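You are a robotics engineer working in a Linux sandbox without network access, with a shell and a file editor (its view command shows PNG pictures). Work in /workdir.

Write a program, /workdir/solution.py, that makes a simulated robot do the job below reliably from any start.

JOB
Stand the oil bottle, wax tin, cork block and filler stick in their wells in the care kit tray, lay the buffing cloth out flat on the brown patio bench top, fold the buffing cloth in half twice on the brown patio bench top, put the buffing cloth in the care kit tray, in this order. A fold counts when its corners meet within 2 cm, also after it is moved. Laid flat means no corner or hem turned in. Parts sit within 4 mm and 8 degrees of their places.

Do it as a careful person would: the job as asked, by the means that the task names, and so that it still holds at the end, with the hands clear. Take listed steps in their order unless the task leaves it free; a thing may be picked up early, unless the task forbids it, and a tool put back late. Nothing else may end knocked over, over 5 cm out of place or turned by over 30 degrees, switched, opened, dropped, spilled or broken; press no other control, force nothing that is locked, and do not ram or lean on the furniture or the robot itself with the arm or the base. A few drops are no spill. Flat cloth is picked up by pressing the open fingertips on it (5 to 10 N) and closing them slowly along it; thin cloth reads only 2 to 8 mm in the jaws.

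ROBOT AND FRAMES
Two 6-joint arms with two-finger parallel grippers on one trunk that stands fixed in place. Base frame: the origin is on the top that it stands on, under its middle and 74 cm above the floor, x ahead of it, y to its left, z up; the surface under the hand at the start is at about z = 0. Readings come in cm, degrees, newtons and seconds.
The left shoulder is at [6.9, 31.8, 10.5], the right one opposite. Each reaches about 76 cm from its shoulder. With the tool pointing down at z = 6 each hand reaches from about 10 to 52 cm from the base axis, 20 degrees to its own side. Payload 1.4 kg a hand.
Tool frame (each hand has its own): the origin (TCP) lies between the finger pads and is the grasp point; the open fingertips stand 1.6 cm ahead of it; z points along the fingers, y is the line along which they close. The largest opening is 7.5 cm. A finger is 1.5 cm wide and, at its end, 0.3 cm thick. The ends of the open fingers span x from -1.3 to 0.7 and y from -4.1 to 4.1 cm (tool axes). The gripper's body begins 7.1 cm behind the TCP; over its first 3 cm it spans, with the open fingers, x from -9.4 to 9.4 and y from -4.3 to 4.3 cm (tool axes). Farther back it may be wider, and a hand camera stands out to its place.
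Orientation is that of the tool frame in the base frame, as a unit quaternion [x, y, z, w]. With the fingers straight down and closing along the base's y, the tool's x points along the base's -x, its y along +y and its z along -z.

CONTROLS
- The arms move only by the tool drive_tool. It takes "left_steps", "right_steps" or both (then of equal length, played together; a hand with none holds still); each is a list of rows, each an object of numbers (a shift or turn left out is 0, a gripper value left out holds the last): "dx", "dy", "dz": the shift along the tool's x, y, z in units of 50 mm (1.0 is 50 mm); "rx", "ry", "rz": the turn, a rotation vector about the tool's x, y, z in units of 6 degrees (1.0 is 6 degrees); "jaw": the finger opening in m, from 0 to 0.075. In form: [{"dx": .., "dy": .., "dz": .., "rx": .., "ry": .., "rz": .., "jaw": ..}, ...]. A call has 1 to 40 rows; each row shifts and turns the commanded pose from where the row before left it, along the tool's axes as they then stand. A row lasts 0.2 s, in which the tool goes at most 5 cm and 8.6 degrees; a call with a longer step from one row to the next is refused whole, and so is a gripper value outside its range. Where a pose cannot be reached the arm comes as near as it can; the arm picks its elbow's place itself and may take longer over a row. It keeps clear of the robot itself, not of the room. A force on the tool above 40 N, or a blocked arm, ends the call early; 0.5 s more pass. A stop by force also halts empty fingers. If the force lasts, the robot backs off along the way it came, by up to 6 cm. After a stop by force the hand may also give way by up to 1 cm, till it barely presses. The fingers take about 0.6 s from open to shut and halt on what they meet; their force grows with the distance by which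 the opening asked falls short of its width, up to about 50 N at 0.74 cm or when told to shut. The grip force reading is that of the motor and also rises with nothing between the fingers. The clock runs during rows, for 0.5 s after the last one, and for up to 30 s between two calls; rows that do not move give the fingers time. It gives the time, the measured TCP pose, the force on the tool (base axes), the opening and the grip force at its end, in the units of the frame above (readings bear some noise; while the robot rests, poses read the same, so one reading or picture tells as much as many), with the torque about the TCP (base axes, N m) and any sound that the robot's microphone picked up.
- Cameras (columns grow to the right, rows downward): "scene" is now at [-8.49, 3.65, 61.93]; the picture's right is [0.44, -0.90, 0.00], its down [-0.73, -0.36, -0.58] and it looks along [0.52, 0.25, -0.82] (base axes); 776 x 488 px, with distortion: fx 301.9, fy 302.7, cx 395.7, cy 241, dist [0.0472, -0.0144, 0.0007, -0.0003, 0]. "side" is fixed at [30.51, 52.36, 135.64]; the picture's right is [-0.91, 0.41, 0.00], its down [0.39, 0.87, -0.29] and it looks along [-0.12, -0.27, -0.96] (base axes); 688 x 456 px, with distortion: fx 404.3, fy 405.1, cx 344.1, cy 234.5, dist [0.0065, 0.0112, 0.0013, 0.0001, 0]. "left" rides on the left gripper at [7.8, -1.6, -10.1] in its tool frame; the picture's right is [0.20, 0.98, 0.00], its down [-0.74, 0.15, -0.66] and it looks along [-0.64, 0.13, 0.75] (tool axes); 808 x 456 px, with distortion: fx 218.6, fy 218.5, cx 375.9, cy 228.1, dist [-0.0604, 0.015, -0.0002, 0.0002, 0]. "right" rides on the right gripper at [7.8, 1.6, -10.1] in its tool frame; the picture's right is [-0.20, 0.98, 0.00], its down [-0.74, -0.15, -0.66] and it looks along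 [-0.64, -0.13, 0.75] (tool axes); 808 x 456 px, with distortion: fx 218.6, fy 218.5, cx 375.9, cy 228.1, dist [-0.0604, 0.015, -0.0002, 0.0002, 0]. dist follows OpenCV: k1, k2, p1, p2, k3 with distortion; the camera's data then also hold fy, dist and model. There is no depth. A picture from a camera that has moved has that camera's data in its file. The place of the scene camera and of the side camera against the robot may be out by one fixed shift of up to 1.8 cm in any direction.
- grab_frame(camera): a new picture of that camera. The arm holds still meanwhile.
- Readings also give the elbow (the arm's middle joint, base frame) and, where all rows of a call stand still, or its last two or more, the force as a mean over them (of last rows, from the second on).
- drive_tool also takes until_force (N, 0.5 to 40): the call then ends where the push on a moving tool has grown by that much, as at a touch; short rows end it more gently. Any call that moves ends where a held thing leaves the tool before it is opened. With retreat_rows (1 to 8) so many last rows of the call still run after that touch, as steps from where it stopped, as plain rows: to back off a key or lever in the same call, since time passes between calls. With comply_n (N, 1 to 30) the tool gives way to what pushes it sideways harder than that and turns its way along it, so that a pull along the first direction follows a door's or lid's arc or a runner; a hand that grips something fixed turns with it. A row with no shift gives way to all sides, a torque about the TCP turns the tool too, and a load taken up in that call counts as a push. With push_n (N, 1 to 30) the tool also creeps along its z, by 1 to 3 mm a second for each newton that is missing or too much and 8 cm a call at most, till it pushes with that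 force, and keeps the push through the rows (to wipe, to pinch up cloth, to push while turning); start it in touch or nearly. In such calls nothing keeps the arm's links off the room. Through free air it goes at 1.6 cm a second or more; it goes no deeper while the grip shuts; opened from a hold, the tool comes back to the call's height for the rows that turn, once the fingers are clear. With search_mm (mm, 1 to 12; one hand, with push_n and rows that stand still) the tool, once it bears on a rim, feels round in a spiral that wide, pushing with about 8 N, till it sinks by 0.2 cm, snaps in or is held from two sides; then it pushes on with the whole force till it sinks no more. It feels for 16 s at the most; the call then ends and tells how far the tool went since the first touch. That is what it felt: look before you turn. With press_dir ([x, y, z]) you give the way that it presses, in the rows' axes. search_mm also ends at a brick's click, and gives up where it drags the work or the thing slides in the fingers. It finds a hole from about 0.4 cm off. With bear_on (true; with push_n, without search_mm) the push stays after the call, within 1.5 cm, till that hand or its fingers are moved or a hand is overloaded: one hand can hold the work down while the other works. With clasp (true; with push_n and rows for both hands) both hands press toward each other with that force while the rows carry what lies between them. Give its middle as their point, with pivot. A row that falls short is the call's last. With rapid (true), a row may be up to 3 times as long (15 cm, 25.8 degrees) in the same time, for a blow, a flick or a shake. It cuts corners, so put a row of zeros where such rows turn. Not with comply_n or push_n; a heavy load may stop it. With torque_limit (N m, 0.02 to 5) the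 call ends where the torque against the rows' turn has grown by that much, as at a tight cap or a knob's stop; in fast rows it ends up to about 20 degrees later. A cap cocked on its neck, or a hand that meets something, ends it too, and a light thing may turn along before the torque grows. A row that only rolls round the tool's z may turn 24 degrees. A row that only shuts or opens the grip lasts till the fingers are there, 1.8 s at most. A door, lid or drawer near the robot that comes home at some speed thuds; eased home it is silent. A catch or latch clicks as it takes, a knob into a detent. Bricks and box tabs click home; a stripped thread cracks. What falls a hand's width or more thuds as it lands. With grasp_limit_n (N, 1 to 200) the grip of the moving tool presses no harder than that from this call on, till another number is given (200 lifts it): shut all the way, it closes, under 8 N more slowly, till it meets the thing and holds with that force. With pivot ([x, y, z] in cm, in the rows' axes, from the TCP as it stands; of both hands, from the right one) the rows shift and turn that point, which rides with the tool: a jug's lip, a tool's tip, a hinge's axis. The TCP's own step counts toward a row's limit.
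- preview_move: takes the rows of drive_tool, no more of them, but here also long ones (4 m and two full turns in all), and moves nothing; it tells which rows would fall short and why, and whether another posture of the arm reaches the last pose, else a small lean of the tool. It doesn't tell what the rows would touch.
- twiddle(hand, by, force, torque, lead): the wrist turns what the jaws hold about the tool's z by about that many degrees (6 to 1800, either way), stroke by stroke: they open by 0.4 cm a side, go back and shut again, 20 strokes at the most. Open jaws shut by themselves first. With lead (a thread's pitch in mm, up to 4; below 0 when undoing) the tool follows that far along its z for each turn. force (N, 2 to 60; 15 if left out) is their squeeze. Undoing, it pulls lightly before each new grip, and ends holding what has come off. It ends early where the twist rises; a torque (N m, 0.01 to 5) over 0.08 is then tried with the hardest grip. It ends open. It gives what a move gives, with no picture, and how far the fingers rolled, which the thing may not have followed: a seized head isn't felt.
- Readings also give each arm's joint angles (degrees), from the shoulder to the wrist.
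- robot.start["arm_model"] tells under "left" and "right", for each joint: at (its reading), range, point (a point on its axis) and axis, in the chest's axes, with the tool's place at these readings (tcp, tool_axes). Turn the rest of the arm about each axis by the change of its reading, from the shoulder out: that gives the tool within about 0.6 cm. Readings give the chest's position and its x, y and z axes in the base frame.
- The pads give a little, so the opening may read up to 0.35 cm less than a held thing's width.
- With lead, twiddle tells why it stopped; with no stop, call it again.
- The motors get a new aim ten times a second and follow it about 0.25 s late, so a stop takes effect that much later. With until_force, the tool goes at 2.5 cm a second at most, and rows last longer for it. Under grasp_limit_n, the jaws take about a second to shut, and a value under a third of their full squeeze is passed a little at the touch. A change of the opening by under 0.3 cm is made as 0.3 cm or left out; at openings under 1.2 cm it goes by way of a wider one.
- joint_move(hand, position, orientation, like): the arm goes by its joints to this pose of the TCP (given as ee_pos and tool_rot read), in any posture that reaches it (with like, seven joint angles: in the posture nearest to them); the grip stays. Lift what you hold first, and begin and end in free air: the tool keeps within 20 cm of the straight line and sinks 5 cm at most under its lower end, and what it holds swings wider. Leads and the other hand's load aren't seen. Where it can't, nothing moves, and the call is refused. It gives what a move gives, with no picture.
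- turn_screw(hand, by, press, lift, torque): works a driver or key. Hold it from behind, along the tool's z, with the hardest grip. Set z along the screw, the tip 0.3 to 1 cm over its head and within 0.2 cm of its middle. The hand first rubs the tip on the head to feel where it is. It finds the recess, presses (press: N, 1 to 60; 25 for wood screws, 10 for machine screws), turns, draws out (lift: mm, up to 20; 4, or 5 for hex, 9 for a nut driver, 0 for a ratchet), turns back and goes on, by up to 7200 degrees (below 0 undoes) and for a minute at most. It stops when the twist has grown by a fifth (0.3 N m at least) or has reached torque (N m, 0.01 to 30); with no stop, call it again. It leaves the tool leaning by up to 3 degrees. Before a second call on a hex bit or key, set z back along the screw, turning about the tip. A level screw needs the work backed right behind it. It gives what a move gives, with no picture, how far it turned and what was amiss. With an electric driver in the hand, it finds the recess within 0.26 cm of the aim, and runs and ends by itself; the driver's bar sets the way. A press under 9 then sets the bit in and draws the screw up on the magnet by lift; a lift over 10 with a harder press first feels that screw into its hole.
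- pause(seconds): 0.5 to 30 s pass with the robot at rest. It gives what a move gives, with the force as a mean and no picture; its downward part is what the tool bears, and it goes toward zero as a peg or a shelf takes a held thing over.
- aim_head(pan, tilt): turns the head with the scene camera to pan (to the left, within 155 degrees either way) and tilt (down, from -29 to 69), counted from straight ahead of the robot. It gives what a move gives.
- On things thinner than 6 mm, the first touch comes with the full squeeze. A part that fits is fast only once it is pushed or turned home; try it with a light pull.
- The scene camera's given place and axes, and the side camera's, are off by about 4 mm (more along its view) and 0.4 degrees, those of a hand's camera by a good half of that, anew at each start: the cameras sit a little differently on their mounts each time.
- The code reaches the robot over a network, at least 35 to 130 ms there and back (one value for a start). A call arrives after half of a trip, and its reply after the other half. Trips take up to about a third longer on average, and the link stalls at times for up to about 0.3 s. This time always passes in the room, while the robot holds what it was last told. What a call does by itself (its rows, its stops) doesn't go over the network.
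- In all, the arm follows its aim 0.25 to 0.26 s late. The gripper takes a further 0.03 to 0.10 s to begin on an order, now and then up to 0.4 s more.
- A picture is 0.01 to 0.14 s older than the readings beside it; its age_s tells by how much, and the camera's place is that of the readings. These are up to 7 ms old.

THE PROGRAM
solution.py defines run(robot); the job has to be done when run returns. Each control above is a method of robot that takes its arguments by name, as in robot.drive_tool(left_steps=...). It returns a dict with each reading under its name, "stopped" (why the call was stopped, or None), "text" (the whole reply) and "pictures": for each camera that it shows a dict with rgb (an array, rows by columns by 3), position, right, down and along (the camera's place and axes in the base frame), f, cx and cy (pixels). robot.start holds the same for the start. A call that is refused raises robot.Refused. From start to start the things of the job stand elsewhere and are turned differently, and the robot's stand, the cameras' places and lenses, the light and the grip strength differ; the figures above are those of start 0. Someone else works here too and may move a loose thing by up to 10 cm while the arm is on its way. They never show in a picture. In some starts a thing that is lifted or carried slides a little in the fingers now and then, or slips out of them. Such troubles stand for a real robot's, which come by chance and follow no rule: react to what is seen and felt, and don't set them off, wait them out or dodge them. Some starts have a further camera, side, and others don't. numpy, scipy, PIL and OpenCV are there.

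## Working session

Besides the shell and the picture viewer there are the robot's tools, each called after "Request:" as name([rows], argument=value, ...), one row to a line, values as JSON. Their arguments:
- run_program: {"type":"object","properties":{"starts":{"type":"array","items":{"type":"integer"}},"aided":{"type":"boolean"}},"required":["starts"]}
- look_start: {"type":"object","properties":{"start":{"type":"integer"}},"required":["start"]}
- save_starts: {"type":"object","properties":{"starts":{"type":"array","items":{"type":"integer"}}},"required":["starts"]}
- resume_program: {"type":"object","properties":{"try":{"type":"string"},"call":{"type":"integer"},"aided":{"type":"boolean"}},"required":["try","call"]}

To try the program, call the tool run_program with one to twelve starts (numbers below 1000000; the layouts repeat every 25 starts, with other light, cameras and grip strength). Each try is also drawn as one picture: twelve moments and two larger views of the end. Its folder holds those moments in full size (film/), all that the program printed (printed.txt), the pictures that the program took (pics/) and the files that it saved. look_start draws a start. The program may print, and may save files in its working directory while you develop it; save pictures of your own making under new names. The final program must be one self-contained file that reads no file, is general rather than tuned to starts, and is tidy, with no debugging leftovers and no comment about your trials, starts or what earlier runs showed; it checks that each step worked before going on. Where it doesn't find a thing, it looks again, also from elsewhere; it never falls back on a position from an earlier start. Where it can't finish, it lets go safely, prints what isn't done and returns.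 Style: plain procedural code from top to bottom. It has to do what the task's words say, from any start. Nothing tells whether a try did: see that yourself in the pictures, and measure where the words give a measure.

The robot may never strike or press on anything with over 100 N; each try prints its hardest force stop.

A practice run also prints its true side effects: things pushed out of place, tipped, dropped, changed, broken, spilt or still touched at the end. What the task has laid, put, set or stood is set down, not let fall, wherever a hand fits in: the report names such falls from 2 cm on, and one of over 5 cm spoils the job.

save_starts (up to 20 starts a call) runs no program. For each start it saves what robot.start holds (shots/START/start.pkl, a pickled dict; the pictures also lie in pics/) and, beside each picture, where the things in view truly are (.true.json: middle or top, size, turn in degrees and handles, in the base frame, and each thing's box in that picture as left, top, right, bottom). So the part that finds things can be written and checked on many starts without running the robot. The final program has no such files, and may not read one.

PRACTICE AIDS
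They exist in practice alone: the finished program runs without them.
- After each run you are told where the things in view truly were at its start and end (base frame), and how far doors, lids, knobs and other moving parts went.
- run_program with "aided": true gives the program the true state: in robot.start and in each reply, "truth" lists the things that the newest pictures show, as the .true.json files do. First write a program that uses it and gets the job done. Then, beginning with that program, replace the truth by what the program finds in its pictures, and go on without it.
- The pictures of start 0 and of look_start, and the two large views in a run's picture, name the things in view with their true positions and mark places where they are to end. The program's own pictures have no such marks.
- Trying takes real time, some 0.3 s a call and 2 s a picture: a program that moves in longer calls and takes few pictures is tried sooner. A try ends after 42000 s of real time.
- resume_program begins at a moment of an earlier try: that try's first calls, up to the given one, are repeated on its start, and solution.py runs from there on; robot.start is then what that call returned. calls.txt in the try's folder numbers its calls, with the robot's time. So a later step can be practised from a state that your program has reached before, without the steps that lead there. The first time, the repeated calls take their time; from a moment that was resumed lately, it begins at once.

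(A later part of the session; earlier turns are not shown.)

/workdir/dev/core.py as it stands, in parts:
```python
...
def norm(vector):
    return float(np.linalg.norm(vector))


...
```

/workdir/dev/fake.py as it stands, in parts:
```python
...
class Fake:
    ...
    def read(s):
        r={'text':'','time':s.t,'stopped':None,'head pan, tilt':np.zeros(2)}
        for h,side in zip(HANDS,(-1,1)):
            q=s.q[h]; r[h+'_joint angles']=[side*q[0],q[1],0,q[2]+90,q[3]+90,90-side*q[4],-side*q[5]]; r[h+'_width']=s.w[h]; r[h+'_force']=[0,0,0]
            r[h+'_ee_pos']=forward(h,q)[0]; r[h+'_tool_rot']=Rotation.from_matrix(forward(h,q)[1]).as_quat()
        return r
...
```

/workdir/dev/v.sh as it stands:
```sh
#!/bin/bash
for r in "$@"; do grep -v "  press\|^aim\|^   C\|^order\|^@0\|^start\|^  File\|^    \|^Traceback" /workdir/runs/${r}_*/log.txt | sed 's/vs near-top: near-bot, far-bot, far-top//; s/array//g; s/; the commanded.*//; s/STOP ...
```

View /workdir/dev/m1.png

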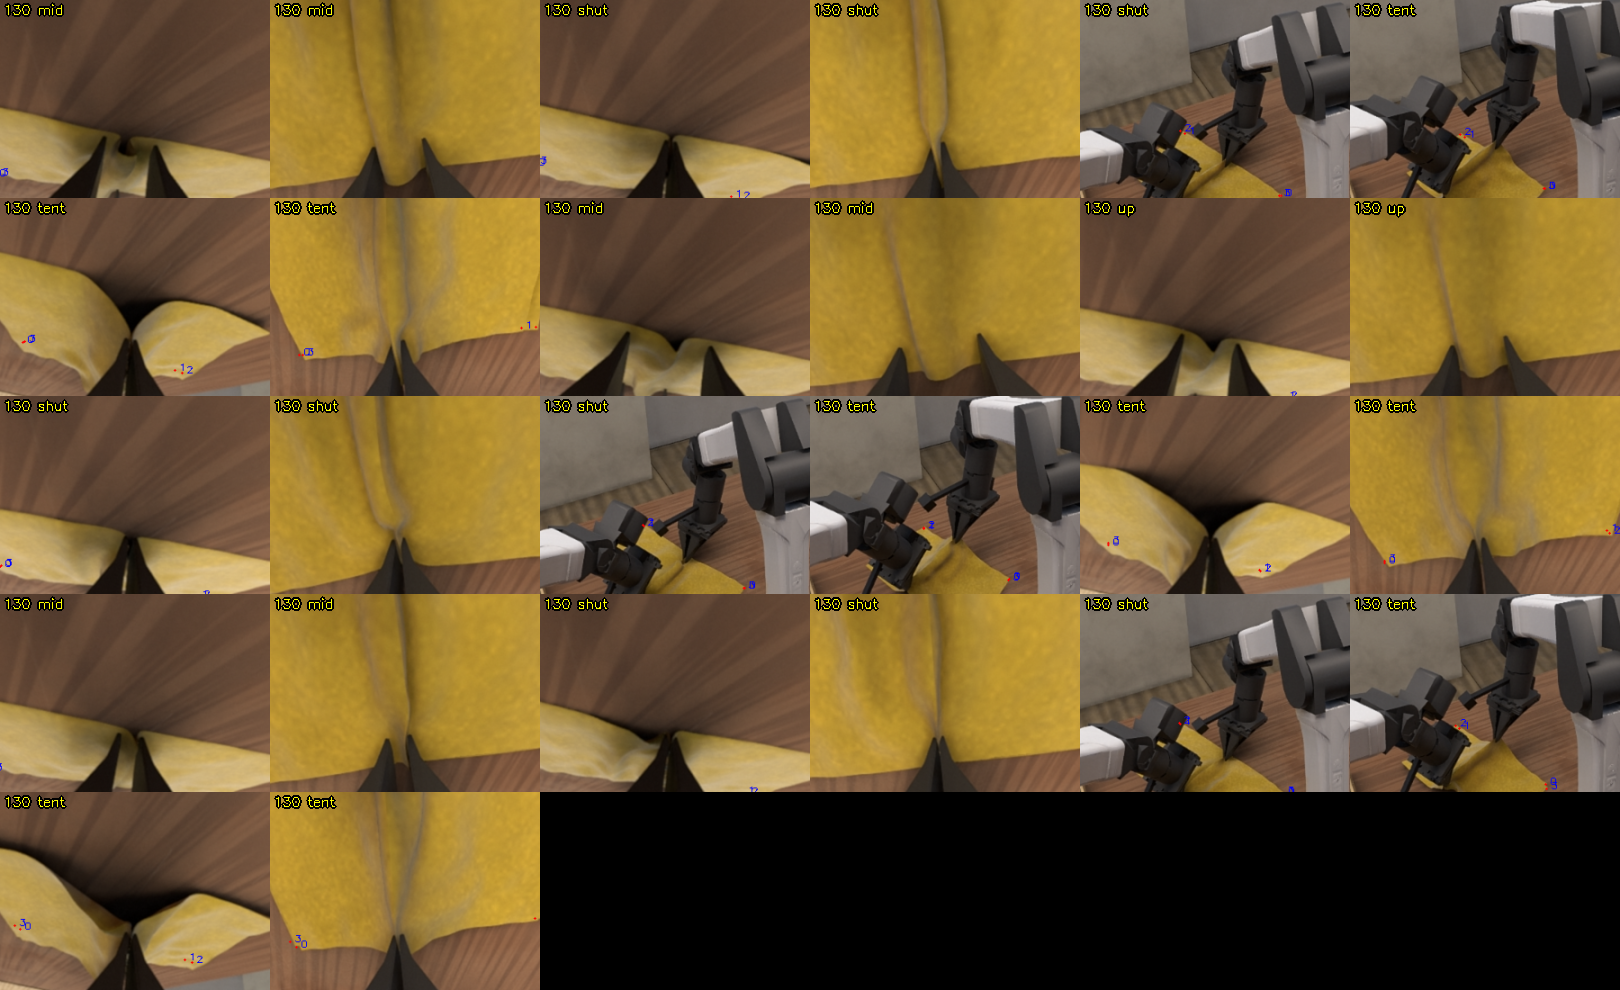

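```bash
cd /workdir; for r in 123 124 125 126 127; do echo == $r; grep -h "VARIANT\|^@\|^   C\|centre\|  pinch\|tent\|^start" runs/${r}_*/log.txt | cut -c1-200; done; cat dev/x_e3.py; cat dev/t83.py
```

```text
== 123
VARIANT run='115_start130',call=287,tests=[{},dict(old=1),dict(low=12),dict(lean=0),dict(lean=45),dict(st=-.3),dict(st=1.7),{}]
  centre left 17.9 17.9 0.1
  centre right 16.5 18.6 0.0
  pinch left [40.5 -1.6] yaw -92 tilt 4 off [-0.2  0.1  0.2] w 0.21
  pinch right [ 38.9 -33.4] yaw 88 tilt 0 off [-0.3 -0.1 -0.2] w 0.21
  tent [[14.3, 14.2], [13.6, 13.3]]
@0 tent call 18 t 533 open 0.76 pairs [26.8 27.9 34.7 35.2 43.9 44.9] w [0.21, 0.21]
   C [[51.6, -36.2, 0.1], [54.3, -1.6, 0.1], [26.5, 1.0, 0.1], [24.9, -34.2, 0.1]]
@1 fold call 63 t 656 open 0.51 cover 0.52 sides [17.7 35.9 18.  35.5] gaps [0.4 0.4 0.3 1. ] pairs [ 0.4  0.6 34.7 35.  35.2 35.5] w [4.0, 4.0]
   C [[43.6, -37.0, 0.3], [43.7, -2.0, 0.3], [44.1, -1.5, 0.2], [43.6, -36.7, 0.1]]
== 124
VARIANT run='123_start130',call=63,turn=1,op=4.4,lean=-5
== 125
VARIANT run='123_start130',call=63,turn=1,op=4.4,lean=-5
@0 fold call 7 t 678 open 0.52 cover 0.52 sides [35.5 17.8 36.1 17.4] gaps [0.1 0.4 0.6 0.9] pairs [ 0.4  0.7 34.7 35.  35.3 35.6] w [0.0, 0.0]
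   C [[23.8, -35.0, 0.3], [55.7, -20.5, 0.3], [56.4, -20.6, 0.2], [24.1, -34.9, 0.1]]
start  top-bot far [-0.6  0.4  0.1] near [-0.3  0.   0.2] d [59.5 59.  33.5 33.2] w [0.0, 0.0]
tent   top-bot far [-2.3 -0.9 -0.5] near [ 2.3 -2.  -0.1] d [16.6 14.8 17.8 15.9] w [0.16, 0.2]
== 126
VARIANT run='125_start130',call=7,op=6,both=1
@0 fold call 1 t 678 open 0.52 cover 0.52 sides [35.5 17.9 36.  17.4] gaps [0.1 0.4 0.6 0.9] pairs [ 0.4  0.7 34.7 35.  35.3 35.6] w [0.0, 0.0]
   C [[23.8, -35.0, 0.3], [55.7, -20.5, 0.3], [56.4, -20.6, 0.2], [24.1, -34.9, 0.1]]
start  top-bot far [-0.6  0.4  0.1] near [-0.3  0.   0.2] d [59.5 59.  33.5 33.2] w [0.0, 0.0]
tent   top-bot far [-0.9  0.2  0.1] near [ 1.7 -1.   0.1] d [15.5 14.6 14.2 13. ] w [0.4, 0.42]
@1 fold call 30 t 731 open 0.29 cover 0.28 sides [17.3 17.9 21.1 17.7] gaps [0.7 1.2 0.8 1. ] pairs [2.  2.3 2.7 4.6 4.9 6.8] w [3.98, 4.0]
   C [[38.7, -31.3, 0.1], [43.3, -29.7, 0.1], [45.0, -28.9, 0.7], [40.6, -30.0, 0.1]]
== 127
VARIANT run='125_start130',call=7,op=6
@0 fold call 1 t 678 open 0.52 cover 0.52 sides [35.5 17.8 36.  17.4] gaps [0.2 0.4 0.6 0.9] pairs [ 0.4  0.7 34.7 35.  35.3 35.6] w [0.0, 0.0]
   C [[23.8, -35.0, 0.3], [55.7, -20.5, 0.3], [56.4, -20.6, 0.2], [24.1, -34.9, 0.1]]
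start  top-bot far [-0.6  0.4  0.1] near [-0.3  0.   0.2] d [59.5 59.  33.5 33.2] w [0.0, 0.0]
tent   top-bot far [-4.6 -1.3 -0.6] near [-0.1 -0.2  0.2] d [15.4 11.9 14.3 14.4] w [0.43, 0.34]
@1 fold call 40 t 746 open 0.28 cover 0.27 sides [17.2 17.6 21.  17.4] gaps [0.5 1.2 0.7 1.6] pairs [1.2 1.9 2.8 3.3 5.1 6. ] w [4.04, 4.04]
   C [[38.2, -30.8, 0.1], [37.6, -31.8, 0.1], [43.2, -29.7, 0.5], [40.0, -30.3, 0.1]]
import sys; sys.path.insert(0,'/workdir/dev')
from dbg import *
def report(job,tag,o):
    look(job,'scene',tag); C=corners(job)[o]; log(tag.ljust(26),'far-near L',(C[0]-C[1]).round(1),'R',(C[2]-C[3]).round(1),'x',C[:,0],'z',C[:,2],'apart',round(hands_apart(job),1),'w',[width(job,h) for h in HANDS],'' if 'buffing cloth' in job.robot.seen else 'STALE')
@guarded
def run(robot,box):
    v=variant(); job=resume(robot,box,v.run,v.call); shape=see_cloth(job); C=corners(job); o=[int(np.argmax(C[:,:2]@w)) for w in ((1,1),(-1,1),(1,-1),(-1,-1))]
    E=job.tray[0][0]+28.3
    def drape(job,spots,line,lane,lean):
        check_halves(job,spots,line)
        first,apart=tip_of(spots["left"])[:2],norm((tip_of(spots["left"])-tip_of(spots["right"]))[:2])
        def move(stops,lean=30,st=.7,step=2):
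            routes={hand:[] for hand in HANDS}
            for (point,z,share),hand in itertools.product(stops,HANDS):
                angle=line+share*(-89-line)
                tip=at_height(point+(hand=="right")*(apart+0.3+st*share)*direction(angle),z)
                axes=rot(at_height(share*lean*direction(angle),0))@rot_z(angle-line)@spots[hand][1]
                routes[hand].append(nearest_pose(job,hand,tip,axes,job.q[hand]))
            follow(job,joint_paths(job,routes,step),apart=-1.5)
        start=np.array([46.,lane]); P=lambda x,z:(np.array([x,lane]),z,1)
        move([(first+way*(start-first),z,share) for way,z,share in ((0,11,.2),(.1,15,.5),(.3,19,.8),(1,20,1))])
        for k,t in enumerate(v.tests):
            T=SimpleNamespace(**{**dict(low=9,lean=30,st=.7,out=2.5,end=4.5,step=2,old=0),**t}); kw=dict(lean=T.lean,st=T.st,step=T.step)
            if k: move([P(36,13),P(42,20)],**kw)
            if T.old: move([P(52,19.5),P(52,17.5)],**kw); note(job,robot.pause(seconds=1)); move([P(52-w,z) for w,z in ((2,15.6),(8,15),(15,13),(21,10),(25,5.5))],**kw)
            else:
                move([P(E+T.out,20)],**kw); note(job,robot.pause(seconds=1))
                if k==0: report(job,'hang',o)
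                move([P(E+T.out,T.low+1),P(E-3,T.low),P(E-20,T.low-1),P(29,T.end)],**kw)
            report(job,str(t),o)
        set_jaws(job,dict.fromkeys(HANDS,[PINCH_OPENING]))
        carry(job,{hand:[tip_of(tool(job,hand))+(0,side,5),tip_of(tool(job,hand))+(3,4*side,9)] for hand,side in zip(HANDS,(1,-1))},step=2)
    core.drape=drape
    shape=core.fold_once(job,shape); report(job,'released',o)
import re,glob,sys,numpy as np
np.set_printoptions(precision=1,suppress=True,linewidth=200)
for d in sorted(sum([glob.glob(f'/workdir/runs/{r}*/log.txt') for r in sys.argv[1].split(',')],[])):
    L=open(d).read().splitlines(); flat=None; ctx=[]
    for i,l in enumerate(L):
        if l.startswith('  centre') or l.startswith('  pinch') or l.startswith('  tent'): ctx.append(re.sub(r' yaw.*off',' off',l.strip()))
        if not l.startswith('@') or i+1>=len(L) or not L[i+1].startswith('   C'): continue
        C=np.array(eval(L[i+1][5:])); kind=l.split()[1]
        if kind=='flat':
            flat=C; ctx=[]; o=np.argsort(C[:,1]); Lc=sorted(o[2:],key=lambda k:C[k,0]); Rc=sorted(o[:2],key=lambda k:C[k,0]); n=0
        elif flat is not None and n<3:
            n+=1
            if n==1: print(d.split('/')[-2],'midx',flat[Lc,0].mean().round(2),flat[Rc,0].mean().round(2),'len',np.linalg.norm(flat[Lc[0]]-flat[Lc[1]]).round(1),np.linalg.norm(flat[Rc[0]]-flat[Rc[1]]).round(1),' | '.join(ctx))
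            if kind!='tent': print('     ',kind,'far-near L',C[Lc[1]]-C[Lc[0]],'R',C[Rc[1]]-C[Rc[0]],'z',C[Lc+Rc,2])
```

```bash
cd /workdir/dev; cat > queue.txt <<'E'
run='125_start130',call=7,stop=3.4,z2=.3,bR=.5,bL=.5
run='125_start130',call=7,stop=3.4,z2=.3,bR=-.5,bL=-.5
run='125_start130',call=7,stop=4.4,z2=.15
run='125_start130',call=7,stop=3.4,z2=.3,F=15,inR=3.2,inL=1.6,dl=25
E
```

```text
(no output)
```

Request:
resume_program(try="125_start130", call=357, aided=true)

```text
start 130: the program ran to its end; ended at 727 s after 30 calls; force stops 0; side effects: none; picture: runs/135_start130/film.png
truly, at the start (base frame, cm): worktop oil bottle middle [50.2, 34.7, 5.2], turned 119.0 degrees; wax tin middle [39.8, -10.5, 1.9], turned -20.0 degrees; cork block middle [54.2, 0.0, 1.9], turned 137.0 degrees; filler stick middle [59.3, 22.9, 3.4], turned 0.0 degrees; buffing cloth middle [9.4, 66.1, 2.1], its own corners [[22.5, 68.5, 0.4], [10.2, 70.7, 0.1], [-3.1, 69.0, 0.1], [5.3, 56.1, 0.1]], 20% lying open; brown patio bench top top [27.0, -15.0, 0.0], turned -90.0 degrees; care kit tray top [28.6, 17.0, 0.6], turned -90.0 degrees; care kit tray middle [32.5, 17.0, 1.8], turned 90.0 degrees
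truly, at the end (base frame, cm): worktop oil bottle middle [44.7, 8.1, 5.8], turned 55.0 degrees; wax tin middle [44.5, 14.8, 2.5], turned -19.0 degrees; cork block middle [44.6, 21.9, 2.5], turned -90.0 degrees; filler stick middle [44.7, 26.8, 4.0], turned -13.0 degrees; buffing cloth middle [33.4, -22.0, 0.4], its own corners [[40.2, -29.7, 0.1], [40.4, -32.1, 0.3], [42.4, -31.5, 0.7], [41.0, -30.3, 0.1]], 28% lying open; brown patio bench top top [27.0, -15.0, 0.0], turned -90.0 degrees; care kit tray top [28.6, 17.0, 0.6], turned -90.0 degrees; care kit carton middle [4.5, -61.0, 5.5], turned 96.0 degrees
```

Request:
resume_program(try="125_start130", call=357, aided=true)

```text
start 130: the program ran to its end; ended at 728 s after 30 calls; force stops 0; side effects: none; picture: runs/136_start130/film.png
truly, at the start (base frame, cm): worktop oil bottle middle [50.2, 34.7, 5.2], turned 119.0 degrees; wax tin middle [39.8, -10.5, 1.9], turned -20.0 degrees; cork block middle [54.2, 0.0, 1.9], turned 137.0 degrees; filler stick middle [59.3, 22.9, 3.4], turned 0.0 degrees; buffing cloth middle [9.4, 66.1, 2.1], its own corners [[22.5, 68.5, 0.4], [10.2, 70.7, 0.1], [-3.1, 69.0, 0.1], [5.3, 56.1, 0.1]], 20% lying open; brown patio bench top top [27.0, -15.0, 0.0], turned -90.0 degrees; care kit tray top [28.6, 17.0, 0.6], turned -90.0 degrees; care kit tray middle [32.5, 17.0, 1.8], turned 90.0 degrees
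truly, at the end (base frame, cm): worktop oil bottle middle [44.7, 8.1, 5.8], turned 55.0 degrees; wax tin middle [44.5, 14.8, 2.5], turned -19.0 degrees; cork block middle [44.6, 21.9, 2.5], turned -90.0 degrees; filler stick middle [44.7, 26.8, 4.0], turned -13.0 degrees; buffing cloth middle [33.1, -21.8, 0.5], its own corners [[38.6, -31.1, 0.1], [42.2, -30.2, 0.1], [44.0, -29.3, 0.6], [39.2, -31.1, 0.2]], 28% lying open; brown patio bench top top [27.0, -15.0, 0.0], turned -90.0 degrees; care kit tray top [28.6, 17.0, 0.6], turned -90.0 degrees; care kit carton middle [4.5, -61.0, 5.5], turned 96.0 degrees
```

Request:
resume_program(try="125_start130", call=357, aided=true)

```text
start 130: the program ran to its end; ended at 728 s after 28 calls; force stops 0; side effects: none; picture: runs/137_start130/film.png
truly, at the start (base frame, cm): worktop oil bottle middle [50.2, 34.7, 5.2], turned 119.0 degrees; wax tin middle [39.8, -10.5, 1.9], turned -20.0 degrees; cork block middle [54.2, 0.0, 1.9], turned 137.0 degrees; filler stick middle [59.3, 22.9, 3.4], turned 0.0 degrees; buffing cloth middle [9.4, 66.1, 2.1], its own corners [[22.5, 68.5, 0.4], [10.2, 70.7, 0.1], [-3.1, 69.0, 0.1], [5.3, 56.1, 0.1]], 20% lying open; brown patio bench top top [27.0, -15.0, 0.0], turned -90.0 degrees; care kit tray top [28.6, 17.0, 0.6], turned -90.0 degrees; care kit tray middle [32.5, 17.0, 1.8], turned 90.0 degrees
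truly, at the end (base frame, cm): worktop oil bottle middle [44.7, 8.1, 5.8], turned 55.0 degrees; wax tin middle [44.5, 14.8, 2.5], turned -19.0 degrees; cork block middle [44.6, 21.9, 2.5], turned -90.0 degrees; filler stick middle [44.7, 26.8, 4.0], turned -13.0 degrees; buffing cloth middle [32.8, -22.1, 0.4], its own corners [[39.9, -31.5, 0.1], [40.3, -30.8, 0.5], [42.0, -30.2, 1.0], [40.1, -31.3, 0.2]], 27% lying open; brown patio bench top top [27.0, -15.0, 0.0], turned -90.0 degrees; care kit tray top [28.6, 17.0, 0.6], turned -90.0 degrees; care kit carton middle [4.5, -61.0, 5.5], turned 96.0 degrees
```

Request:
resume_program(try="125_start130", call=357, aided=true)

```text
start 130: the program ran to its end; ended at 728 s after 28 calls; force stops 0; side effects: none; picture: runs/138_start130/film.png
truly, at the start (base frame, cm): worktop oil bottle middle [50.2, 34.7, 5.2], turned 119.0 degrees; wax tin middle [39.8, -10.5, 1.9], turned -20.0 degrees; cork block middle [54.2, 0.0, 1.9], turned 137.0 degrees; filler stick middle [59.3, 22.9, 3.4], turned 0.0 degrees; buffing cloth middle [9.4, 66.1, 2.1], its own corners [[22.5, 68.5, 0.4], [10.2, 70.7, 0.1], [-3.1, 69.0, 0.1], [5.3, 56.1, 0.1]], 20% lying open; brown patio bench top top [27.0, -15.0, 0.0], turned -90.0 degrees; care kit tray top [28.6, 17.0, 0.6], turned -90.0 degrees; care kit tray middle [32.5, 17.0, 1.8], turned 90.0 degrees
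truly, at the end (base frame, cm): worktop oil bottle middle [44.7, 8.1, 5.8], turned 55.0 degrees; wax tin middle [44.5, 14.8, 2.5], turned -19.0 degrees; cork block middle [44.6, 21.9, 2.5], turned -90.0 degrees; filler stick middle [44.7, 26.8, 4.0], turned -13.0 degrees; buffing cloth middle [33.3, -21.9, 0.4], its own corners [[39.8, -30.7, 0.1], [39.3, -32.4, 0.3], [42.0, -31.6, 0.7], [40.2, -30.4, 0.2]], 28% lying open; brown patio bench top top [27.0, -15.0, 0.0], turned -90.0 degrees; care kit tray top [28.6, 17.0, 0.6], turned -90.0 degrees; care kit carton middle [4.5, -61.0, 5.5], turned 96.0 degrees
```

```bash
cd /workdir; dev/v.sh 135 136 137 138
```

```text
VARIANT run='125_start130',call=7,stop=3.4,z2=.3,bR=.5,bL=.5
STOP in row 9 (left hand)
   mid [(3.3, ([-0.4,  0.1, -0.2])), (3.29, ([-0.4, -0.3, -0.3]))]
   pin [(0.33, ([ 0.1, -0.4,  1.1])), (0.99, ([-0.3, -0.1,  0.2]))]
shut   top-bot far [-0.7  0.2  0. ] near [-0.2  0.1  0.2] d [15.4 14.7 15.3 15.5] w [0.33, 0.99]
tent   top-bot far [-1.   0.1 -0.1] near [-0.3  0.   0.2] d [14.4 13.6 14.7 14.9] w [0.32, 0.99]
hang    [ 0.1 -0.  -0.1] [ 2.5 -0.7 -1.5] [ 2.3 -1.2  0.8] d [16.3 14.2 15.  14.9] MAX 3.0 w [0.3, 1.0]
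@1 fold call 30 t 727 open 0.28 cover 0.29 sides [19.  17.7 18.7 19.1] gaps [2.3 0.4 0.2 0.7] pairs [1.  1.9 1.9 2.1 2.4 2.9] w [4.0, 4.0]
end     [ 0.8 -0.6  0. ] [ 2.2 -1.8  0.6] [ 0.2 -2.4  0.2] d [43.3 41.9 43.5 43.5] MAX 2.9 w [4.0, 4.0]
VARIANT run='125_start130',call=7,stop=3.4,z2=.3,bR=-.5,bL=-.5
STOP in row 9 (left hand)
   mid [(3.3, ([-0.4,  0.3, -0.2])), (3.3, ([-0.3, -0.4, -0.3]))]
   pin [(0.27, ([ 0., -0.,  1.])), (0.34, ([-0.4,  0.1,  0.3]))]
shut   top-bot far [-1.   0.1  0. ] near [0.1 0.1 0.2] d [16.4 15.4 14.  13.9] w [0.27, 0.34]
tent   top-bot far [-1.   0.1  0. ] near [0.1 0.1 0.2] d [15.6 14.6 12.8 12.6] w [0.27, 0.34]
hang    [ 0.2 -0.1 -0.1] [ 2.1  1.8 -4.3] [ 2.1  0.9 -2.3] d [16.8 15.  13.2 13. ] MAX 5.1 w [0.27, 0.34]
@1 fold call 30 t 728 open 0.28 cover 0.28 sides [17.2 17.5 20.9 18.5] gaps [0.5 0.8 0.7 1.8] pairs [0.6 2.1 3.1 3.7 5.1 5.7] w [3.96, 3.94]
end     [0.6 0.  0.1] [5.4 1.8 0.5] [3.6 0.9 0. ] d [45.5 44.1 41.8 41.5] MAX 5.7 w [3.96, 3.94]
VARIANT run='125_start130',call=7,stop=4.4,z2=.15
   mid [(4.39, ([-0.4,  0.2, -0.3])), (4.35, ([-0.4, -0.5, -0.3]))]
   pin [(0.32, ([ 0.2, -0.3,  0.9])), (0.4, ([-0. ,  0.2,  0.5]))]
shut   top-bot far [-1.4 -0.  -0.2] near [ 0.1 -0.   0.2] d [15.4 14.  15.6 15.5] w [0.32, 0.4]
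tent   top-bot far [-1.4 -0.  -0.2] near [0.  0.  0.2] d [14.1 13.  14.4 14.3] w [0.32, 0.4]
hang    [ 0.2 -0.   0.1] [ 2.9  1.1 -1. ] [2.7 0.5 0.7] d [15.4 13.7 14.6 14.7] MAX 3.3 w [0.32, 0.42]
@1 fold call 28 t 728 open 0.27 cover 0.27 sides [17.5 18.  18.9 17.8] gaps [0.1 0.5 0.  1.2] pairs [0.3 0.6 0.9 1.9 2.3 2.6] w [4.0, 4.0]
end     [0.2 0.2 0.1] [2.1 1.3 0.9] [0.4 0.7 0.4] d [43.8 42.7 42.4 42.2] MAX 2.6 w [4.0, 4.0]
VARIANT run='125_start130',call=7,stop=3.4,z2=.3,F=15,inR=3.2,inL=1.6,dl=25
   mid [(3.31, ([0. , 0.3, 0.2])), (3.4, ([-0.4, -0.4, -0.2]))]
   pin [(0.4, ([ 0.4, -0.3,  1.3])), (0.34, ([-0.3,  0.2,  0.4]))]
shut   top-bot far [-1.7 -0.3 -0.4] near [-0.2 -0.   0.2] d [16.  14.3 15.1 15.3] w [0.4, 0.34]
tent   top-bot far [-1.9 -0.2 -0.4] near [-0.1 -0.1  0.2] d [14.5 13.1 14.3 14.3] w [0.4, 0.34]
hang    [ 0.2  0.3 -0.1] [ 2.5 -0.9 -1.5] [ 1.8 -1.5  0.8] d [16.4 14.4 15.  15. ] MAX 3.0 w [0.38, 0.34]
@1 fold call 28 t 728 open 0.28 cover 0.28 sides [18.  17.9 19.4 19.1] gaps [1.9 0.2 0.2 1. ] pairs [0.5 1.8 2.2 2.2 2.5 2.8] w [3.98, 4.04]
end     [0.4 0.3 0.1] [ 2.2 -0.9  0.6] [-0.5 -1.7  0.2] d [43.  41.1 43.  42.6] MAX 2.8 w [3.98, 4.04]
```

```bash
cd /workdir; grep -h "far-near" runs/123_*/log.txt | cut -c1-150; python3 dev/t83.py 115,116,117 | cut -c1-220; python3 - <<'E'
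import glob,re,numpy as np
for f in sorted(glob.glob('/workdir/runs/11[57]*/log.txt')):
    L=open(f).read().splitlines()
    for i,l in enumerate(L):
        if l.startswith('@') and ' flat ' in l and float(l.split('open ')[1].split()[0])>=.97:
            C=np.array(eval(L[i+1][5:])); d=lambda a,b:round(float(np.linalg.norm(C[a]-C[b])),1)
            print(f.split('/')[-2],l[:40],d(0,1),d(1,2),d(2,3),d(3,0),'diag',d(0,2),d(1,3))
E
```

```text
hang                       far-near L [0.3 0.7 1.4] R [-0.1 -1.1  0.8] x [65.7 65.4 63.8 63.9] z [5.5 4.1 4.6 3.8] apart 32.5 w [0.21, 0.21] 
{}                         far-near L [-0.3 -0.5  0.1] R [ 0.  -0.4  0.2] x [43.8 44.1 43.7 43.7] z [0.3 0.2 0.3 0.1] apart 31.9 w [0.21, 0.21] 
{'old': 1}                 far-near L [ 0.5 -0.5  0. ] R [ 0.6 -0.3  0.2] x [41.8 41.3 40.5 39.9] z [0.2 0.2 0.3 0.1] apart 32.0 w [0.21, 0.21] 
{'low': 12}                far-near L [-0.3 -0.5  0.1] R [ 0.2 -0.2  0.2] x [43.8 44.1 43.4 43.2] z [0.3 0.2 0.3 0.1] apart 32.0 w [0.21, 0.21] 
{'lean': 0}                far-near L [-0.3 -0.7  0.1] R [ 0.2 -0.3  0.2] x [43.1 43.4 44.1 43.9] z [0.3 0.2 0.3 0.1] apart 32.4 w [0.21, 0.21] 
{'lean': 45}               far-near L [-0.5 -0.5  0.1] R [-0.1 -0.4  0.2] x [43.7 44.2 42.9 43. ] z [0.3 0.2 0.3 0.1] apart 31.7 w [0.21, 0.21] 
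{'st': -0.3}               far-near L [-0.4 -0.6  0.1] R [ 0.  -0.4  0.2] x [43.9 44.3 44.  44. ] z [0.3 0.2 0.3 0.1] apart 31.6 w [0.21, 0.21] 
{'st': 1.7}                far-near L [-0.4 -0.5  0.1] R [ 0.  -0.3  0.2] x [43.7 44.1 43.4 43.4] z [0.3 0.2 0.3 0.1] apart 32.2 w [0.21, 0.21] 
{}                         far-near L [-0.4 -0.6  0.1] R [ 0.  -0.4  0.2] x [43.7 44.1 43.7 43.7] z [0.3 0.2 0.3 0.1] apart 32.0 w [0.21, 0.21] 
released                   far-near L [-0.4 -0.5  0.1] R [ 0.  -0.3  0.2] x [43.7 44.1 43.6 43.6] z [0.3 0.2 0.3 0.1] apart 114.4 w [4.0, 4.0] 
115_start125 midx 36.85 36.35 len 34.5 35.1 pinch left [36.5 -2.4] off [-0.2 -0.   0.4] w 0.21 | pinch right [ 35.3 -33.5] off [-0.2  0.1 -0.3] w 0.28
      hang far-near L [0.6 0.4 0.3] R [0.8 0.2 0.3] z [0.7 1.  2.3 2.6]
      fold far-near L [0.3 0.5 0.5] R [1.4 0.3 0.1] z [0.5 1.  0.1 0.2]
115_start126 midx 37.8 36.5 len 33.3 34.6 pinch left [37.7 -1.1] off [0. 0. 0.] w 0.22 | pinch right [ 35.9 -32.5] off [-0.4 -0.1 -0.4] w 0.22
      hang far-near L [ 0.2 -0.5  0.4] R [ 1.7 -0.4  0.9] z [1.2 1.6 2.  2.9]
      fold far-near L [ 1.1 -1.   0. ] R [-0.4 -0.5  0.6] z [0.1 0.1 0.1 0.7]
      fold far-near L [-0.6 -1.4  0. ] R [-0.5  0.2  0.5] z [0.1 0.1 0.1 0.6]
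115_start127 midx 39.0 38.55 len 34.8 34.9 pinch left [38.9 -1.6] off [-0.2  0.2  0.1] w 0.2 | pinch right [ 37.8 -32.9] off [-0.6  0.1 -0.3] w 0.2
      hang far-near L [ 2.1 -1.4 -2.8] R [ 2.3 -1.6  0.7] z [3.7 0.9 2.1 2.8]
      fold far-near L [ 3.8 -1.8  0. ] R [ 1.  -1.6  0.5] z [0.1 0.1 0.1 0.6]
      fold far-near L [-0.3 -4.1  0.1] R [-1.  -1.5  0.4] z [0.1 0.2 0.1 0.5]
115_start128 midx 36.25 36.7 len 34.3 33.4 pinch left [36.2 -2.6] off [-0.2  0.1  0.2] w 0.22 | pinch right [ 36.6 -33.9] off [-0.2  0.  -0.3] w 0.22
      hang far-near L [1.1 0.6 0.6] R [2.8 1.  1.7] z [1.2 1.8 1.7 3.4]
      fold far-near L [0.2 0.1 0.1] R [-1.7  1.4  2.2] z [0.2 0.3 0.1 2.3]
      fold far-near L [ 0.1 -0.1  0.1] R [0.5 2.2 2.2] z [0.1 0.2 0.1 2.3]
115_start129 midx 38.25 37.0 len 33.8 33.6 pinch left [37.8 -1.5] off [-0.2  0.1  0.2] w 0.23 | pinch right [ 36.6 -32.1] off [ 0.   0.1 -0.3] w 0.23
      hang far-near L [ 0.9 -0.8 -1.5] R [ 3.5 -1.2  0.9] z [3.  1.5 1.9 2.8]
      fold far-near L [ 2.6 -1.   0. ] R [ 0.1 -1.1  0.3] z [0.1 0.1 0.1 0.4]
      fold far-near L [ 0.1 -2.8  0. ] R [-0.8 -0.7  0.3] z [0.1 0.1 0.1 0.4]
115_start130 midx 39.85 38.7 len 35.4 35.2 pinch left [39.2 -2. ] off [-0.2  0.2  0.2] w 0.21 | pinch right [ 37.9 -33.3] off [-0.3  0.1 -0.3] w 0.21
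      hang far-near L [-0.5 -0.8 -2.2] R [-0.8 -2.5  0.8] z [3.2 1.  1.8 2.6]
      fold far-near L [ 3.4 -1.9 -0.6] R [ 0.5 -1.7  0. ] z [0.7 0.1 0.1 0.1]
115_start134 midx 36.7 37.45 len 32.3 34.7 pinch left [36.9  0.5] off [ 0.  -0.3 -0. ] w 0.3 | pinch right [ 36.  -30.8] off [-0.6  0.  -0.3] w 0.23
      hang far-near L [ 2.9 -3.5  1.1] R [ 2.4 -1.5  0.8] z [3.3 4.4 1.9 2.7]
      fold far-near L [ 1.8 -4.   1.4] R [ 1.1 -1.6  0.5] z [0.1 1.5 0.1 0.6]
115_start135 midx 36.95 36.35 len 33.7 34.7 pinch left [36.4 -2.2] off [-0.1  0.2 -0. ] w 0.27 | pinch right [ 35.7 -33. ] off [-0.6 -0.1 -0. ] w 0.27
      hang far-near L [-0.2 -0.8 -2.5] R [ 1.4 -1.5  0.3] z [4.1 1.6 2.1 2.4]
      fold far-near L [ 2.9 -0.8  0.2] R [ 1.3 -1.3  0. ] z [0.1 0.3 0.1 0.1]
117_start138 midx 36.9 39.3 len 35.4 35.2 centre left 17.6 18.5 0.2 | centre right 16.8 18.3 0.3 | pinch left [38.1  0.2] off [0.1 0.3 0. ] w 0.24 | pinch right [ 39.8 -31.5] off [-0.4  0.1 -0.3] w 0.22 | tent [[13.5, 15
      hang far-near L [ 2.2 -0.5  2.2] R [0.7 0.1 0.3] z [1.  3.2 2.1 2.4]
      fold far-near L [-1.4 -0.1  0.3] R [0.5 0.3 0.7] z [0.5 0.8 0.1 0.8]
117_start140 midx 39.3 36.4 len 35.8 35.2 centre left 18.1 18.0 0.2 | centre right 16.6 18.0 0.1 | pinch left [40.   0.2] off [-0.1 -0.1 -0.1] w 0.21 | pinch right [ 36.8 -31.7] off [-0.5 -0.1 -0.1] w 0.28 | tent [[14.4,
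      hang far-near L [ 0.5 -0.2  0.5] R [0.1 0.2 0.2] z [1.1 1.6 2.4 2.6]
      fold far-near L [ 0.7 -0.1  0.2] R [1.7 0.2 0. ] z [0.2 0.4 0.1 0.1]
117_start141 midx 38.5 38.3 len 34.1 35.2 centre left 18.2 18.4 0.5 | centre right 17.1 18.5 0.4 | pinch left [40.6 -0.9] off [-0.1  0.   0.1] w 0.22 | pinch right [ 39.3 -32.7] off [-0.4  0.  -0.3] w 0.2 | tent [[13.1, 
117_start141 midx 38.1 35.8 len 34.1 35.4 centre left 17.1 18.1 0.0 | centre right 17.0 18.3 0.2 | pinch left [39.6  0.5] off [-0.1 -0.1  0.1] w 0.22 | pinch right [ 36.6 -31.2] off [-0.4 -0.2 -0.3] w 0.2 | tent [[14.4, 
      hang far-near L [-0.7 -0.5  1.1] R [0.3 0.  0.5] z [1.7 2.8 1.8 2.3]
      fold far-near L [-1.  -0.6  0.2] R [0.4 0.5 0.1] z [0.1 0.3 0.1 0.2]
117_start142 midx 37.65 36.75 len 35.0 35.0 centre left 18.2 18.7 -0.2 | centre right 16.4 18.4 0.1 | pinch left [38.1 -1.2] off [-0.3  0.   0.2] w 0.27 | pinch right [ 36.7 -32.4] off [-0.1 -0.  -0.3] w 0.26 | tent [[14
      hang far-near L [0.1 0.2 0.8] R [-0.2 -0.7  0.5] z [2.  2.8 2.2 2.7]
      fold far-near L [ 1.4 -0.5  0. ] R [ 1.1 -0.9  0. ] z [0.3 0.3 0.1 0.1]
117_start143 midx 35.15 35.9 len 33.9 35.0 centre left 18.1 17.7 0.1 | centre right 16.4 18.4 -0.2 | pinch left [36.  -0.8] off [-0.3 -0.   0.1] w 0.21 | pinch right [ 36.5 -31.6] off [-0.2  0.1 -0.4] w 0.22 | tent [[14.
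      hang far-near L [-0.2  0.3  0.7] R [ 3.6  0.3 -0.8] z [0.8 1.5 3.7 2.9]
      fold far-near L [-0.1  0.6  0.1] R [3.3 0.6 0.3] z [0.3 0.4 0.1 0.4]
117_start143 midx 36.6 36.55 len 35.2 34.9 centre left 18.8 18.3 0.2 | centre right 16.9 18.2 0.2 | pinch left [37.2  0.5] off [-0.2  0.1  0.1] w 0.21 | pinch right [ 37.  -30.7] off [-0.3  0.1 -0.4] w 0.22 | tent [[14.3
      hang far-near L [-0.2  0.6  0.4] R [ 3.6  0.5 -1. ] z [1.7 2.1 3.5 2.5]
      fold far-near L [-0.2  0.8 -0.1] R [3.  0.7 0.2] z [0.3 0.2 0.1 0.3]
117_start145 midx 39.25 38.2 len 35.5 35.4 centre left 18.2 18.4 0.1 | centre right 17.3 18.4 0.2 | pinch left [39.8  0.7] off [-0.3 -0.1 -0.1] w 0.21 | pinch right [ 38.4 -31.3] off [-0.4 -0.1 -0.3] w 0.21 | tent [[14.6
      hang far-near L [ 0.2 -0.4  0.8] R [ 0.8 -0.5  0.4] z [1.5 2.3 1.9 2.3]
      fold far-near L [ 1.3 -0.2 -0.1] R [ 1.7 -0.3  0.3] z [0.3 0.2 0.1 0.4]
117_start146 midx 39.25 39.15 len 35.5 34.7 centre left 17.8 18.8 0.1 | centre right 16.2 19.2 0.1 | pinch left [39.9  1.5] off [-0.3  0.   0.2] w 0.28 | pinch right [ 39.5 -29.8] off [-0.1 -0.1 -0.4] w 0.28 | tent [[14.
      hang far-near L [0.1 0.6 0.5] R [1.8 0.2 0.9] z [2.2 2.7 2.  2.9]
      fold far-near L [ 0.5 -0.2  0.9] R [0.3 0.1 0.8] z [0.1 1.  0.5 1.3]
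117_start148 midx 40.15 36.75 len 35.3 35.1 centre left 17.9 18.3 0.1 | centre right 17.0 18.2 0.3 | pinch left [40.8  0.7] off [-0.3 -0.1 -0.1] w 0.22 | pinch right [ 37.6 -31. ] off [-0.4  0.  -0.1] w 0.22 | tent [[14.
      hang far-near L [ 2.1 -0.4  0.8] R [ 0.7 -0.5  0.5] z [1.4 2.2 1.9 2.4]
      fold far-near L [ 0.3 -0.1  0.4] R [ 0.8 -0.5  0.4] z [0.1 0.5 0.1 0.5]
115_start125 @2 flat call 216 t 371 open 0.97 cover 0 34.5 32.3 34.5 35.3 diag 50.1 46.3
115_start125 @4 flat call 261 t 465 open 0.97 cover 1 35.3 34.5 34.9 35.1 diag 49.4 49.5
115_start127 @6 flat call 315 t 556 open 0.97 cover 0 34.8 34.9 34.7 34.8 diag 49.0 49.4
115_start130 @5 flat call 287 t 512 open 0.98 cover 1 34.8 35.4 35.1 35.2 diag 50.2 49.1
117_start138 @5 flat call 275 t 505 open 0.98 cover 1 33.8 32.5 35.1 35.3 diag 49.8 46.7
117_start138 @6 flat call 298 t 548 open 0.98 cover 1 33.9 32.6 35.1 35.2 diag 49.3 47.4
117_start138 @8 flat call 338 t 654 open 0.97 cover 0 35.2 34.4 35.3 34.3 diag 49.5 49.0
117_start138 @13 flat call 458 t 904 open 0.98 cover  35.0 35.4 35.4 35.2 diag 50.4 49.3
117_start140 @12 flat call 450 t 880 open 0.97 cover  34.8 34.6 35.3 33.9 diag 49.4 48.6
117_start140 @13 flat call 473 t 924 open 0.98 cover  35.1 35.8 35.7 35.2 diag 50.6 49.6
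117_start141 @13 flat call 457 t 880 open 0.98 cover  33.8 34.1 35.5 35.2 diag 50.3 47.7
117_start141 @18 flat call 542 t 1050 open 0.97 cover 34.0 33.9 35.2 34.2 diag 50.7 46.3
117_start141 @19 flat call 565 t 1094 open 0.97 cover 34.3 34.1 35.3 35.4 diag 48.9 49.5
117_start142 @4 flat call 260 t 475 open 0.97 cover 0 34.3 35.4 34.6 34.8 diag 50.0 48.4
117_start143 @8 flat call 399 t 722 open 0.97 cover 0 35.4 34.4 35.1 34.4 diag 49.1 49.4
117_start145 @7 flat call 328 t 617 open 1.0 cover 1. 35.4 35.5 35.4 35.4 diag 50.5 49.7Traceback (most recent call last):
  File "<stdin>", line 6, in <module>
  File "<string>", line 1
    D Traceback (most recent call last):
      ^^^^^^^^^
SyntaxError: invalid syntax
```

```bash
cd /workdir/dev; cat > queue.txt <<'E'
run='125_start130',call=7,op=6.4,stop=2.8,z2=.05,bR=.4,bL=.3
run='125_start130',call=7,op=6.4,stop=2.8,z2=.05,bR=-.1,bL=-.2
run='125_start130',call=7,op=6.4,stop=2.8,z2=.05,bR=.9,bL=.8
run='125_start130',call=7,op=6.4,stop=2.8,bR=.4,bL=.3
E
```

```text
(no output)
```

Request:
resume_program(try="125_start130", call=357, aided=true)

```text
start 130: the program ran to its end; ended at 731 s after 30 calls; force stops 0; side effects: none; picture: runs/139_start130/film.png
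truly, at the start (base frame, cm): worktop oil bottle middle [50.2, 34.7, 5.2], turned 119.0 degrees; wax tin middle [39.8, -10.5, 1.9], turned -20.0 degrees; cork block middle [54.2, 0.0, 1.9], turned 137.0 degrees; filler stick middle [59.3, 22.9, 3.4], turned 0.0 degrees; buffing cloth middle [9.4, 66.1, 2.1], its own corners [[22.5, 68.5, 0.4], [10.2, 70.7, 0.1], [-3.1, 69.0, 0.1], [5.3, 56.1, 0.1]], 20% lying open; brown patio bench top top [27.0, -15.0, 0.0], turned -90.0 degrees; care kit tray top [28.6, 17.0, 0.6], turned -90.0 degrees; care kit tray middle [32.5, 17.0, 1.8], turned 90.0 degrees
truly, at the end (base frame, cm): worktop oil bottle middle [44.7, 8.1, 5.8], turned 55.0 degrees; wax tin middle [44.5, 14.8, 2.5], turned -19.0 degrees; cork block middle [44.6, 21.9, 2.5], turned -90.0 degrees; filler stick middle [44.7, 26.8, 4.0], turned -13.0 degrees; buffing cloth middle [33.3, -22.4, 0.4], its own corners [[40.2, -31.1, 0.1], [40.2, -31.9, 0.1], [44.0, -30.0, 0.4], [40.6, -31.0, 0.2]], 28% lying open; brown patio bench top top [27.0, -15.0, 0.0], turned -90.0 degrees; care kit tray top [28.6, 17.0, 0.6], turned -90.0 degrees; care kit carton middle [4.5, -61.0, 5.5], turned 96.0 degrees
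```

Request:
resume_program(try="125_start130", call=357, aided=true)

```text
start 130: the program ran to its end; ended at 733 s after 30 calls; force stops 0; side effects: none; picture: runs/140_start130/film.png
truly, at the start (base frame, cm): worktop oil bottle middle [50.2, 34.7, 5.2], turned 119.0 degrees; wax tin middle [39.8, -10.5, 1.9], turned -20.0 degrees; cork block middle [54.2, 0.0, 1.9], turned 137.0 degrees; filler stick middle [59.3, 22.9, 3.4], turned 0.0 degrees; buffing cloth middle [9.4, 66.1, 2.1], its own corners [[22.5, 68.5, 0.4], [10.2, 70.7, 0.1], [-3.1, 69.0, 0.1], [5.3, 56.1, 0.1]], 20% lying open; brown patio bench top top [27.0, -15.0, 0.0], turned -90.0 degrees; care kit tray top [28.6, 17.0, 0.6], turned -90.0 degrees; care kit tray middle [32.5, 17.0, 1.8], turned 90.0 degrees
truly, at the end (base frame, cm): worktop oil bottle middle [44.7, 8.1, 5.8], turned 55.0 degrees; wax tin middle [44.5, 14.8, 2.5], turned -19.0 degrees; cork block middle [44.6, 21.9, 2.5], turned -90.0 degrees; filler stick middle [44.7, 26.8, 4.0], turned -13.0 degrees; buffing cloth middle [33.8, -21.9, 0.4], its own corners [[39.4, -31.0, 0.1], [42.7, -30.2, 0.1], [44.9, -29.1, 0.6], [41.4, -30.0, 0.1]], 29% lying open; brown patio bench top top [27.0, -15.0, 0.0], turned -90.0 degrees; care kit tray top [28.6, 17.0, 0.6], turned -90.0 degrees; care kit carton middle [4.5, -61.0, 5.5], turned 96.0 degrees
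```

Request:
resume_program(try="125_start130", call=357, aided=true)

```text
start 130: the program ran to its end; ended at 706 s after 22 calls; force stops 0; side effects: ck cloth is still touched; picture: runs/141_start130/film.png
truly, at the start (base frame, cm): worktop oil bottle middle [50.2, 34.7, 5.2], turned 119.0 degrees; wax tin middle [39.8, -10.5, 1.9], turned -20.0 degrees; cork block middle [54.2, 0.0, 1.9], turned 137.0 degrees; filler stick middle [59.3, 22.9, 3.4], turned 0.0 degrees; buffing cloth middle [9.4, 66.1, 2.1], its own corners [[22.5, 68.5, 0.4], [10.2, 70.7, 0.1], [-3.1, 69.0, 0.1], [5.3, 56.1, 0.1]], 20% lying open; brown patio bench top top [27.0, -15.0, 0.0], turned -90.0 degrees; care kit tray top [28.6, 17.0, 0.6], turned -90.0 degrees; care kit tray middle [32.5, 17.0, 1.8], turned 90.0 degrees
truly, at the end (base frame, cm): worktop oil bottle middle [44.7, 8.1, 5.8], turned 55.0 degrees; wax tin middle [44.5, 14.8, 2.5], turned -19.0 degrees; cork block middle [44.6, 21.9, 2.5], turned -90.0 degrees; filler stick middle [44.7, 26.8, 4.0], turned -13.0 degrees; buffing cloth middle [45.2, -22.6, 11.4], its own corners [[43.1, -31.3, 3.7], [47.2, -32.4, 5.9], [46.9, -31.5, 3.4], [43.4, -30.8, 3.3]], 7% lying open; brown patio bench top top [27.0, -15.0, 0.0], turned -90.0 degrees; care kit tray top [28.6, 17.0, 0.6], turned -90.0 degrees; care kit tray middle [32.5, 17.0, 1.8], turned 90.0 degrees
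```

Request:
resume_program(try="125_start130", call=357, aided=true)

```text
start 130: the program ran to its end; ended at 727 s after 31 calls; force stops 0; side effects: none; picture: runs/142_start130/film.png
truly, at the start (base frame, cm): worktop oil bottle middle [50.2, 34.7, 5.2], turned 119.0 degrees; wax tin middle [39.8, -10.5, 1.9], turned -20.0 degrees; cork block middle [54.2, 0.0, 1.9], turned 137.0 degrees; filler stick middle [59.3, 22.9, 3.4], turned 0.0 degrees; buffing cloth middle [9.4, 66.1, 2.1], its own corners [[22.5, 68.5, 0.4], [10.2, 70.7, 0.1], [-3.1, 69.0, 0.1], [5.3, 56.1, 0.1]], 20% lying open; brown patio bench top top [27.0, -15.0, 0.0], turned -90.0 degrees; care kit tray top [28.6, 17.0, 0.6], turned -90.0 degrees; care kit tray middle [32.5, 17.0, 1.8], turned 90.0 degrees
truly, at the end (base frame, cm): worktop oil bottle middle [44.7, 8.1, 5.8], turned 55.0 degrees; wax tin middle [44.5, 14.8, 2.5], turned -19.0 degrees; cork block middle [44.6, 21.9, 2.5], turned -90.0 degrees; filler stick middle [44.7, 26.8, 4.0], turned -13.0 degrees; buffing cloth middle [32.8, -22.1, 0.4], its own corners [[38.6, -30.6, 0.1], [41.0, -31.4, 0.1], [43.1, -30.7, 0.6], [39.1, -28.5, 0.1]], 28% lying open; brown patio bench top top [27.0, -15.0, 0.0], turned -90.0 degrees; care kit tray top [28.6, 17.0, 0.6], turned -90.0 degrees; care kit carton middle [4.5, -61.0, 5.5], turned 96.0 degrees
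```

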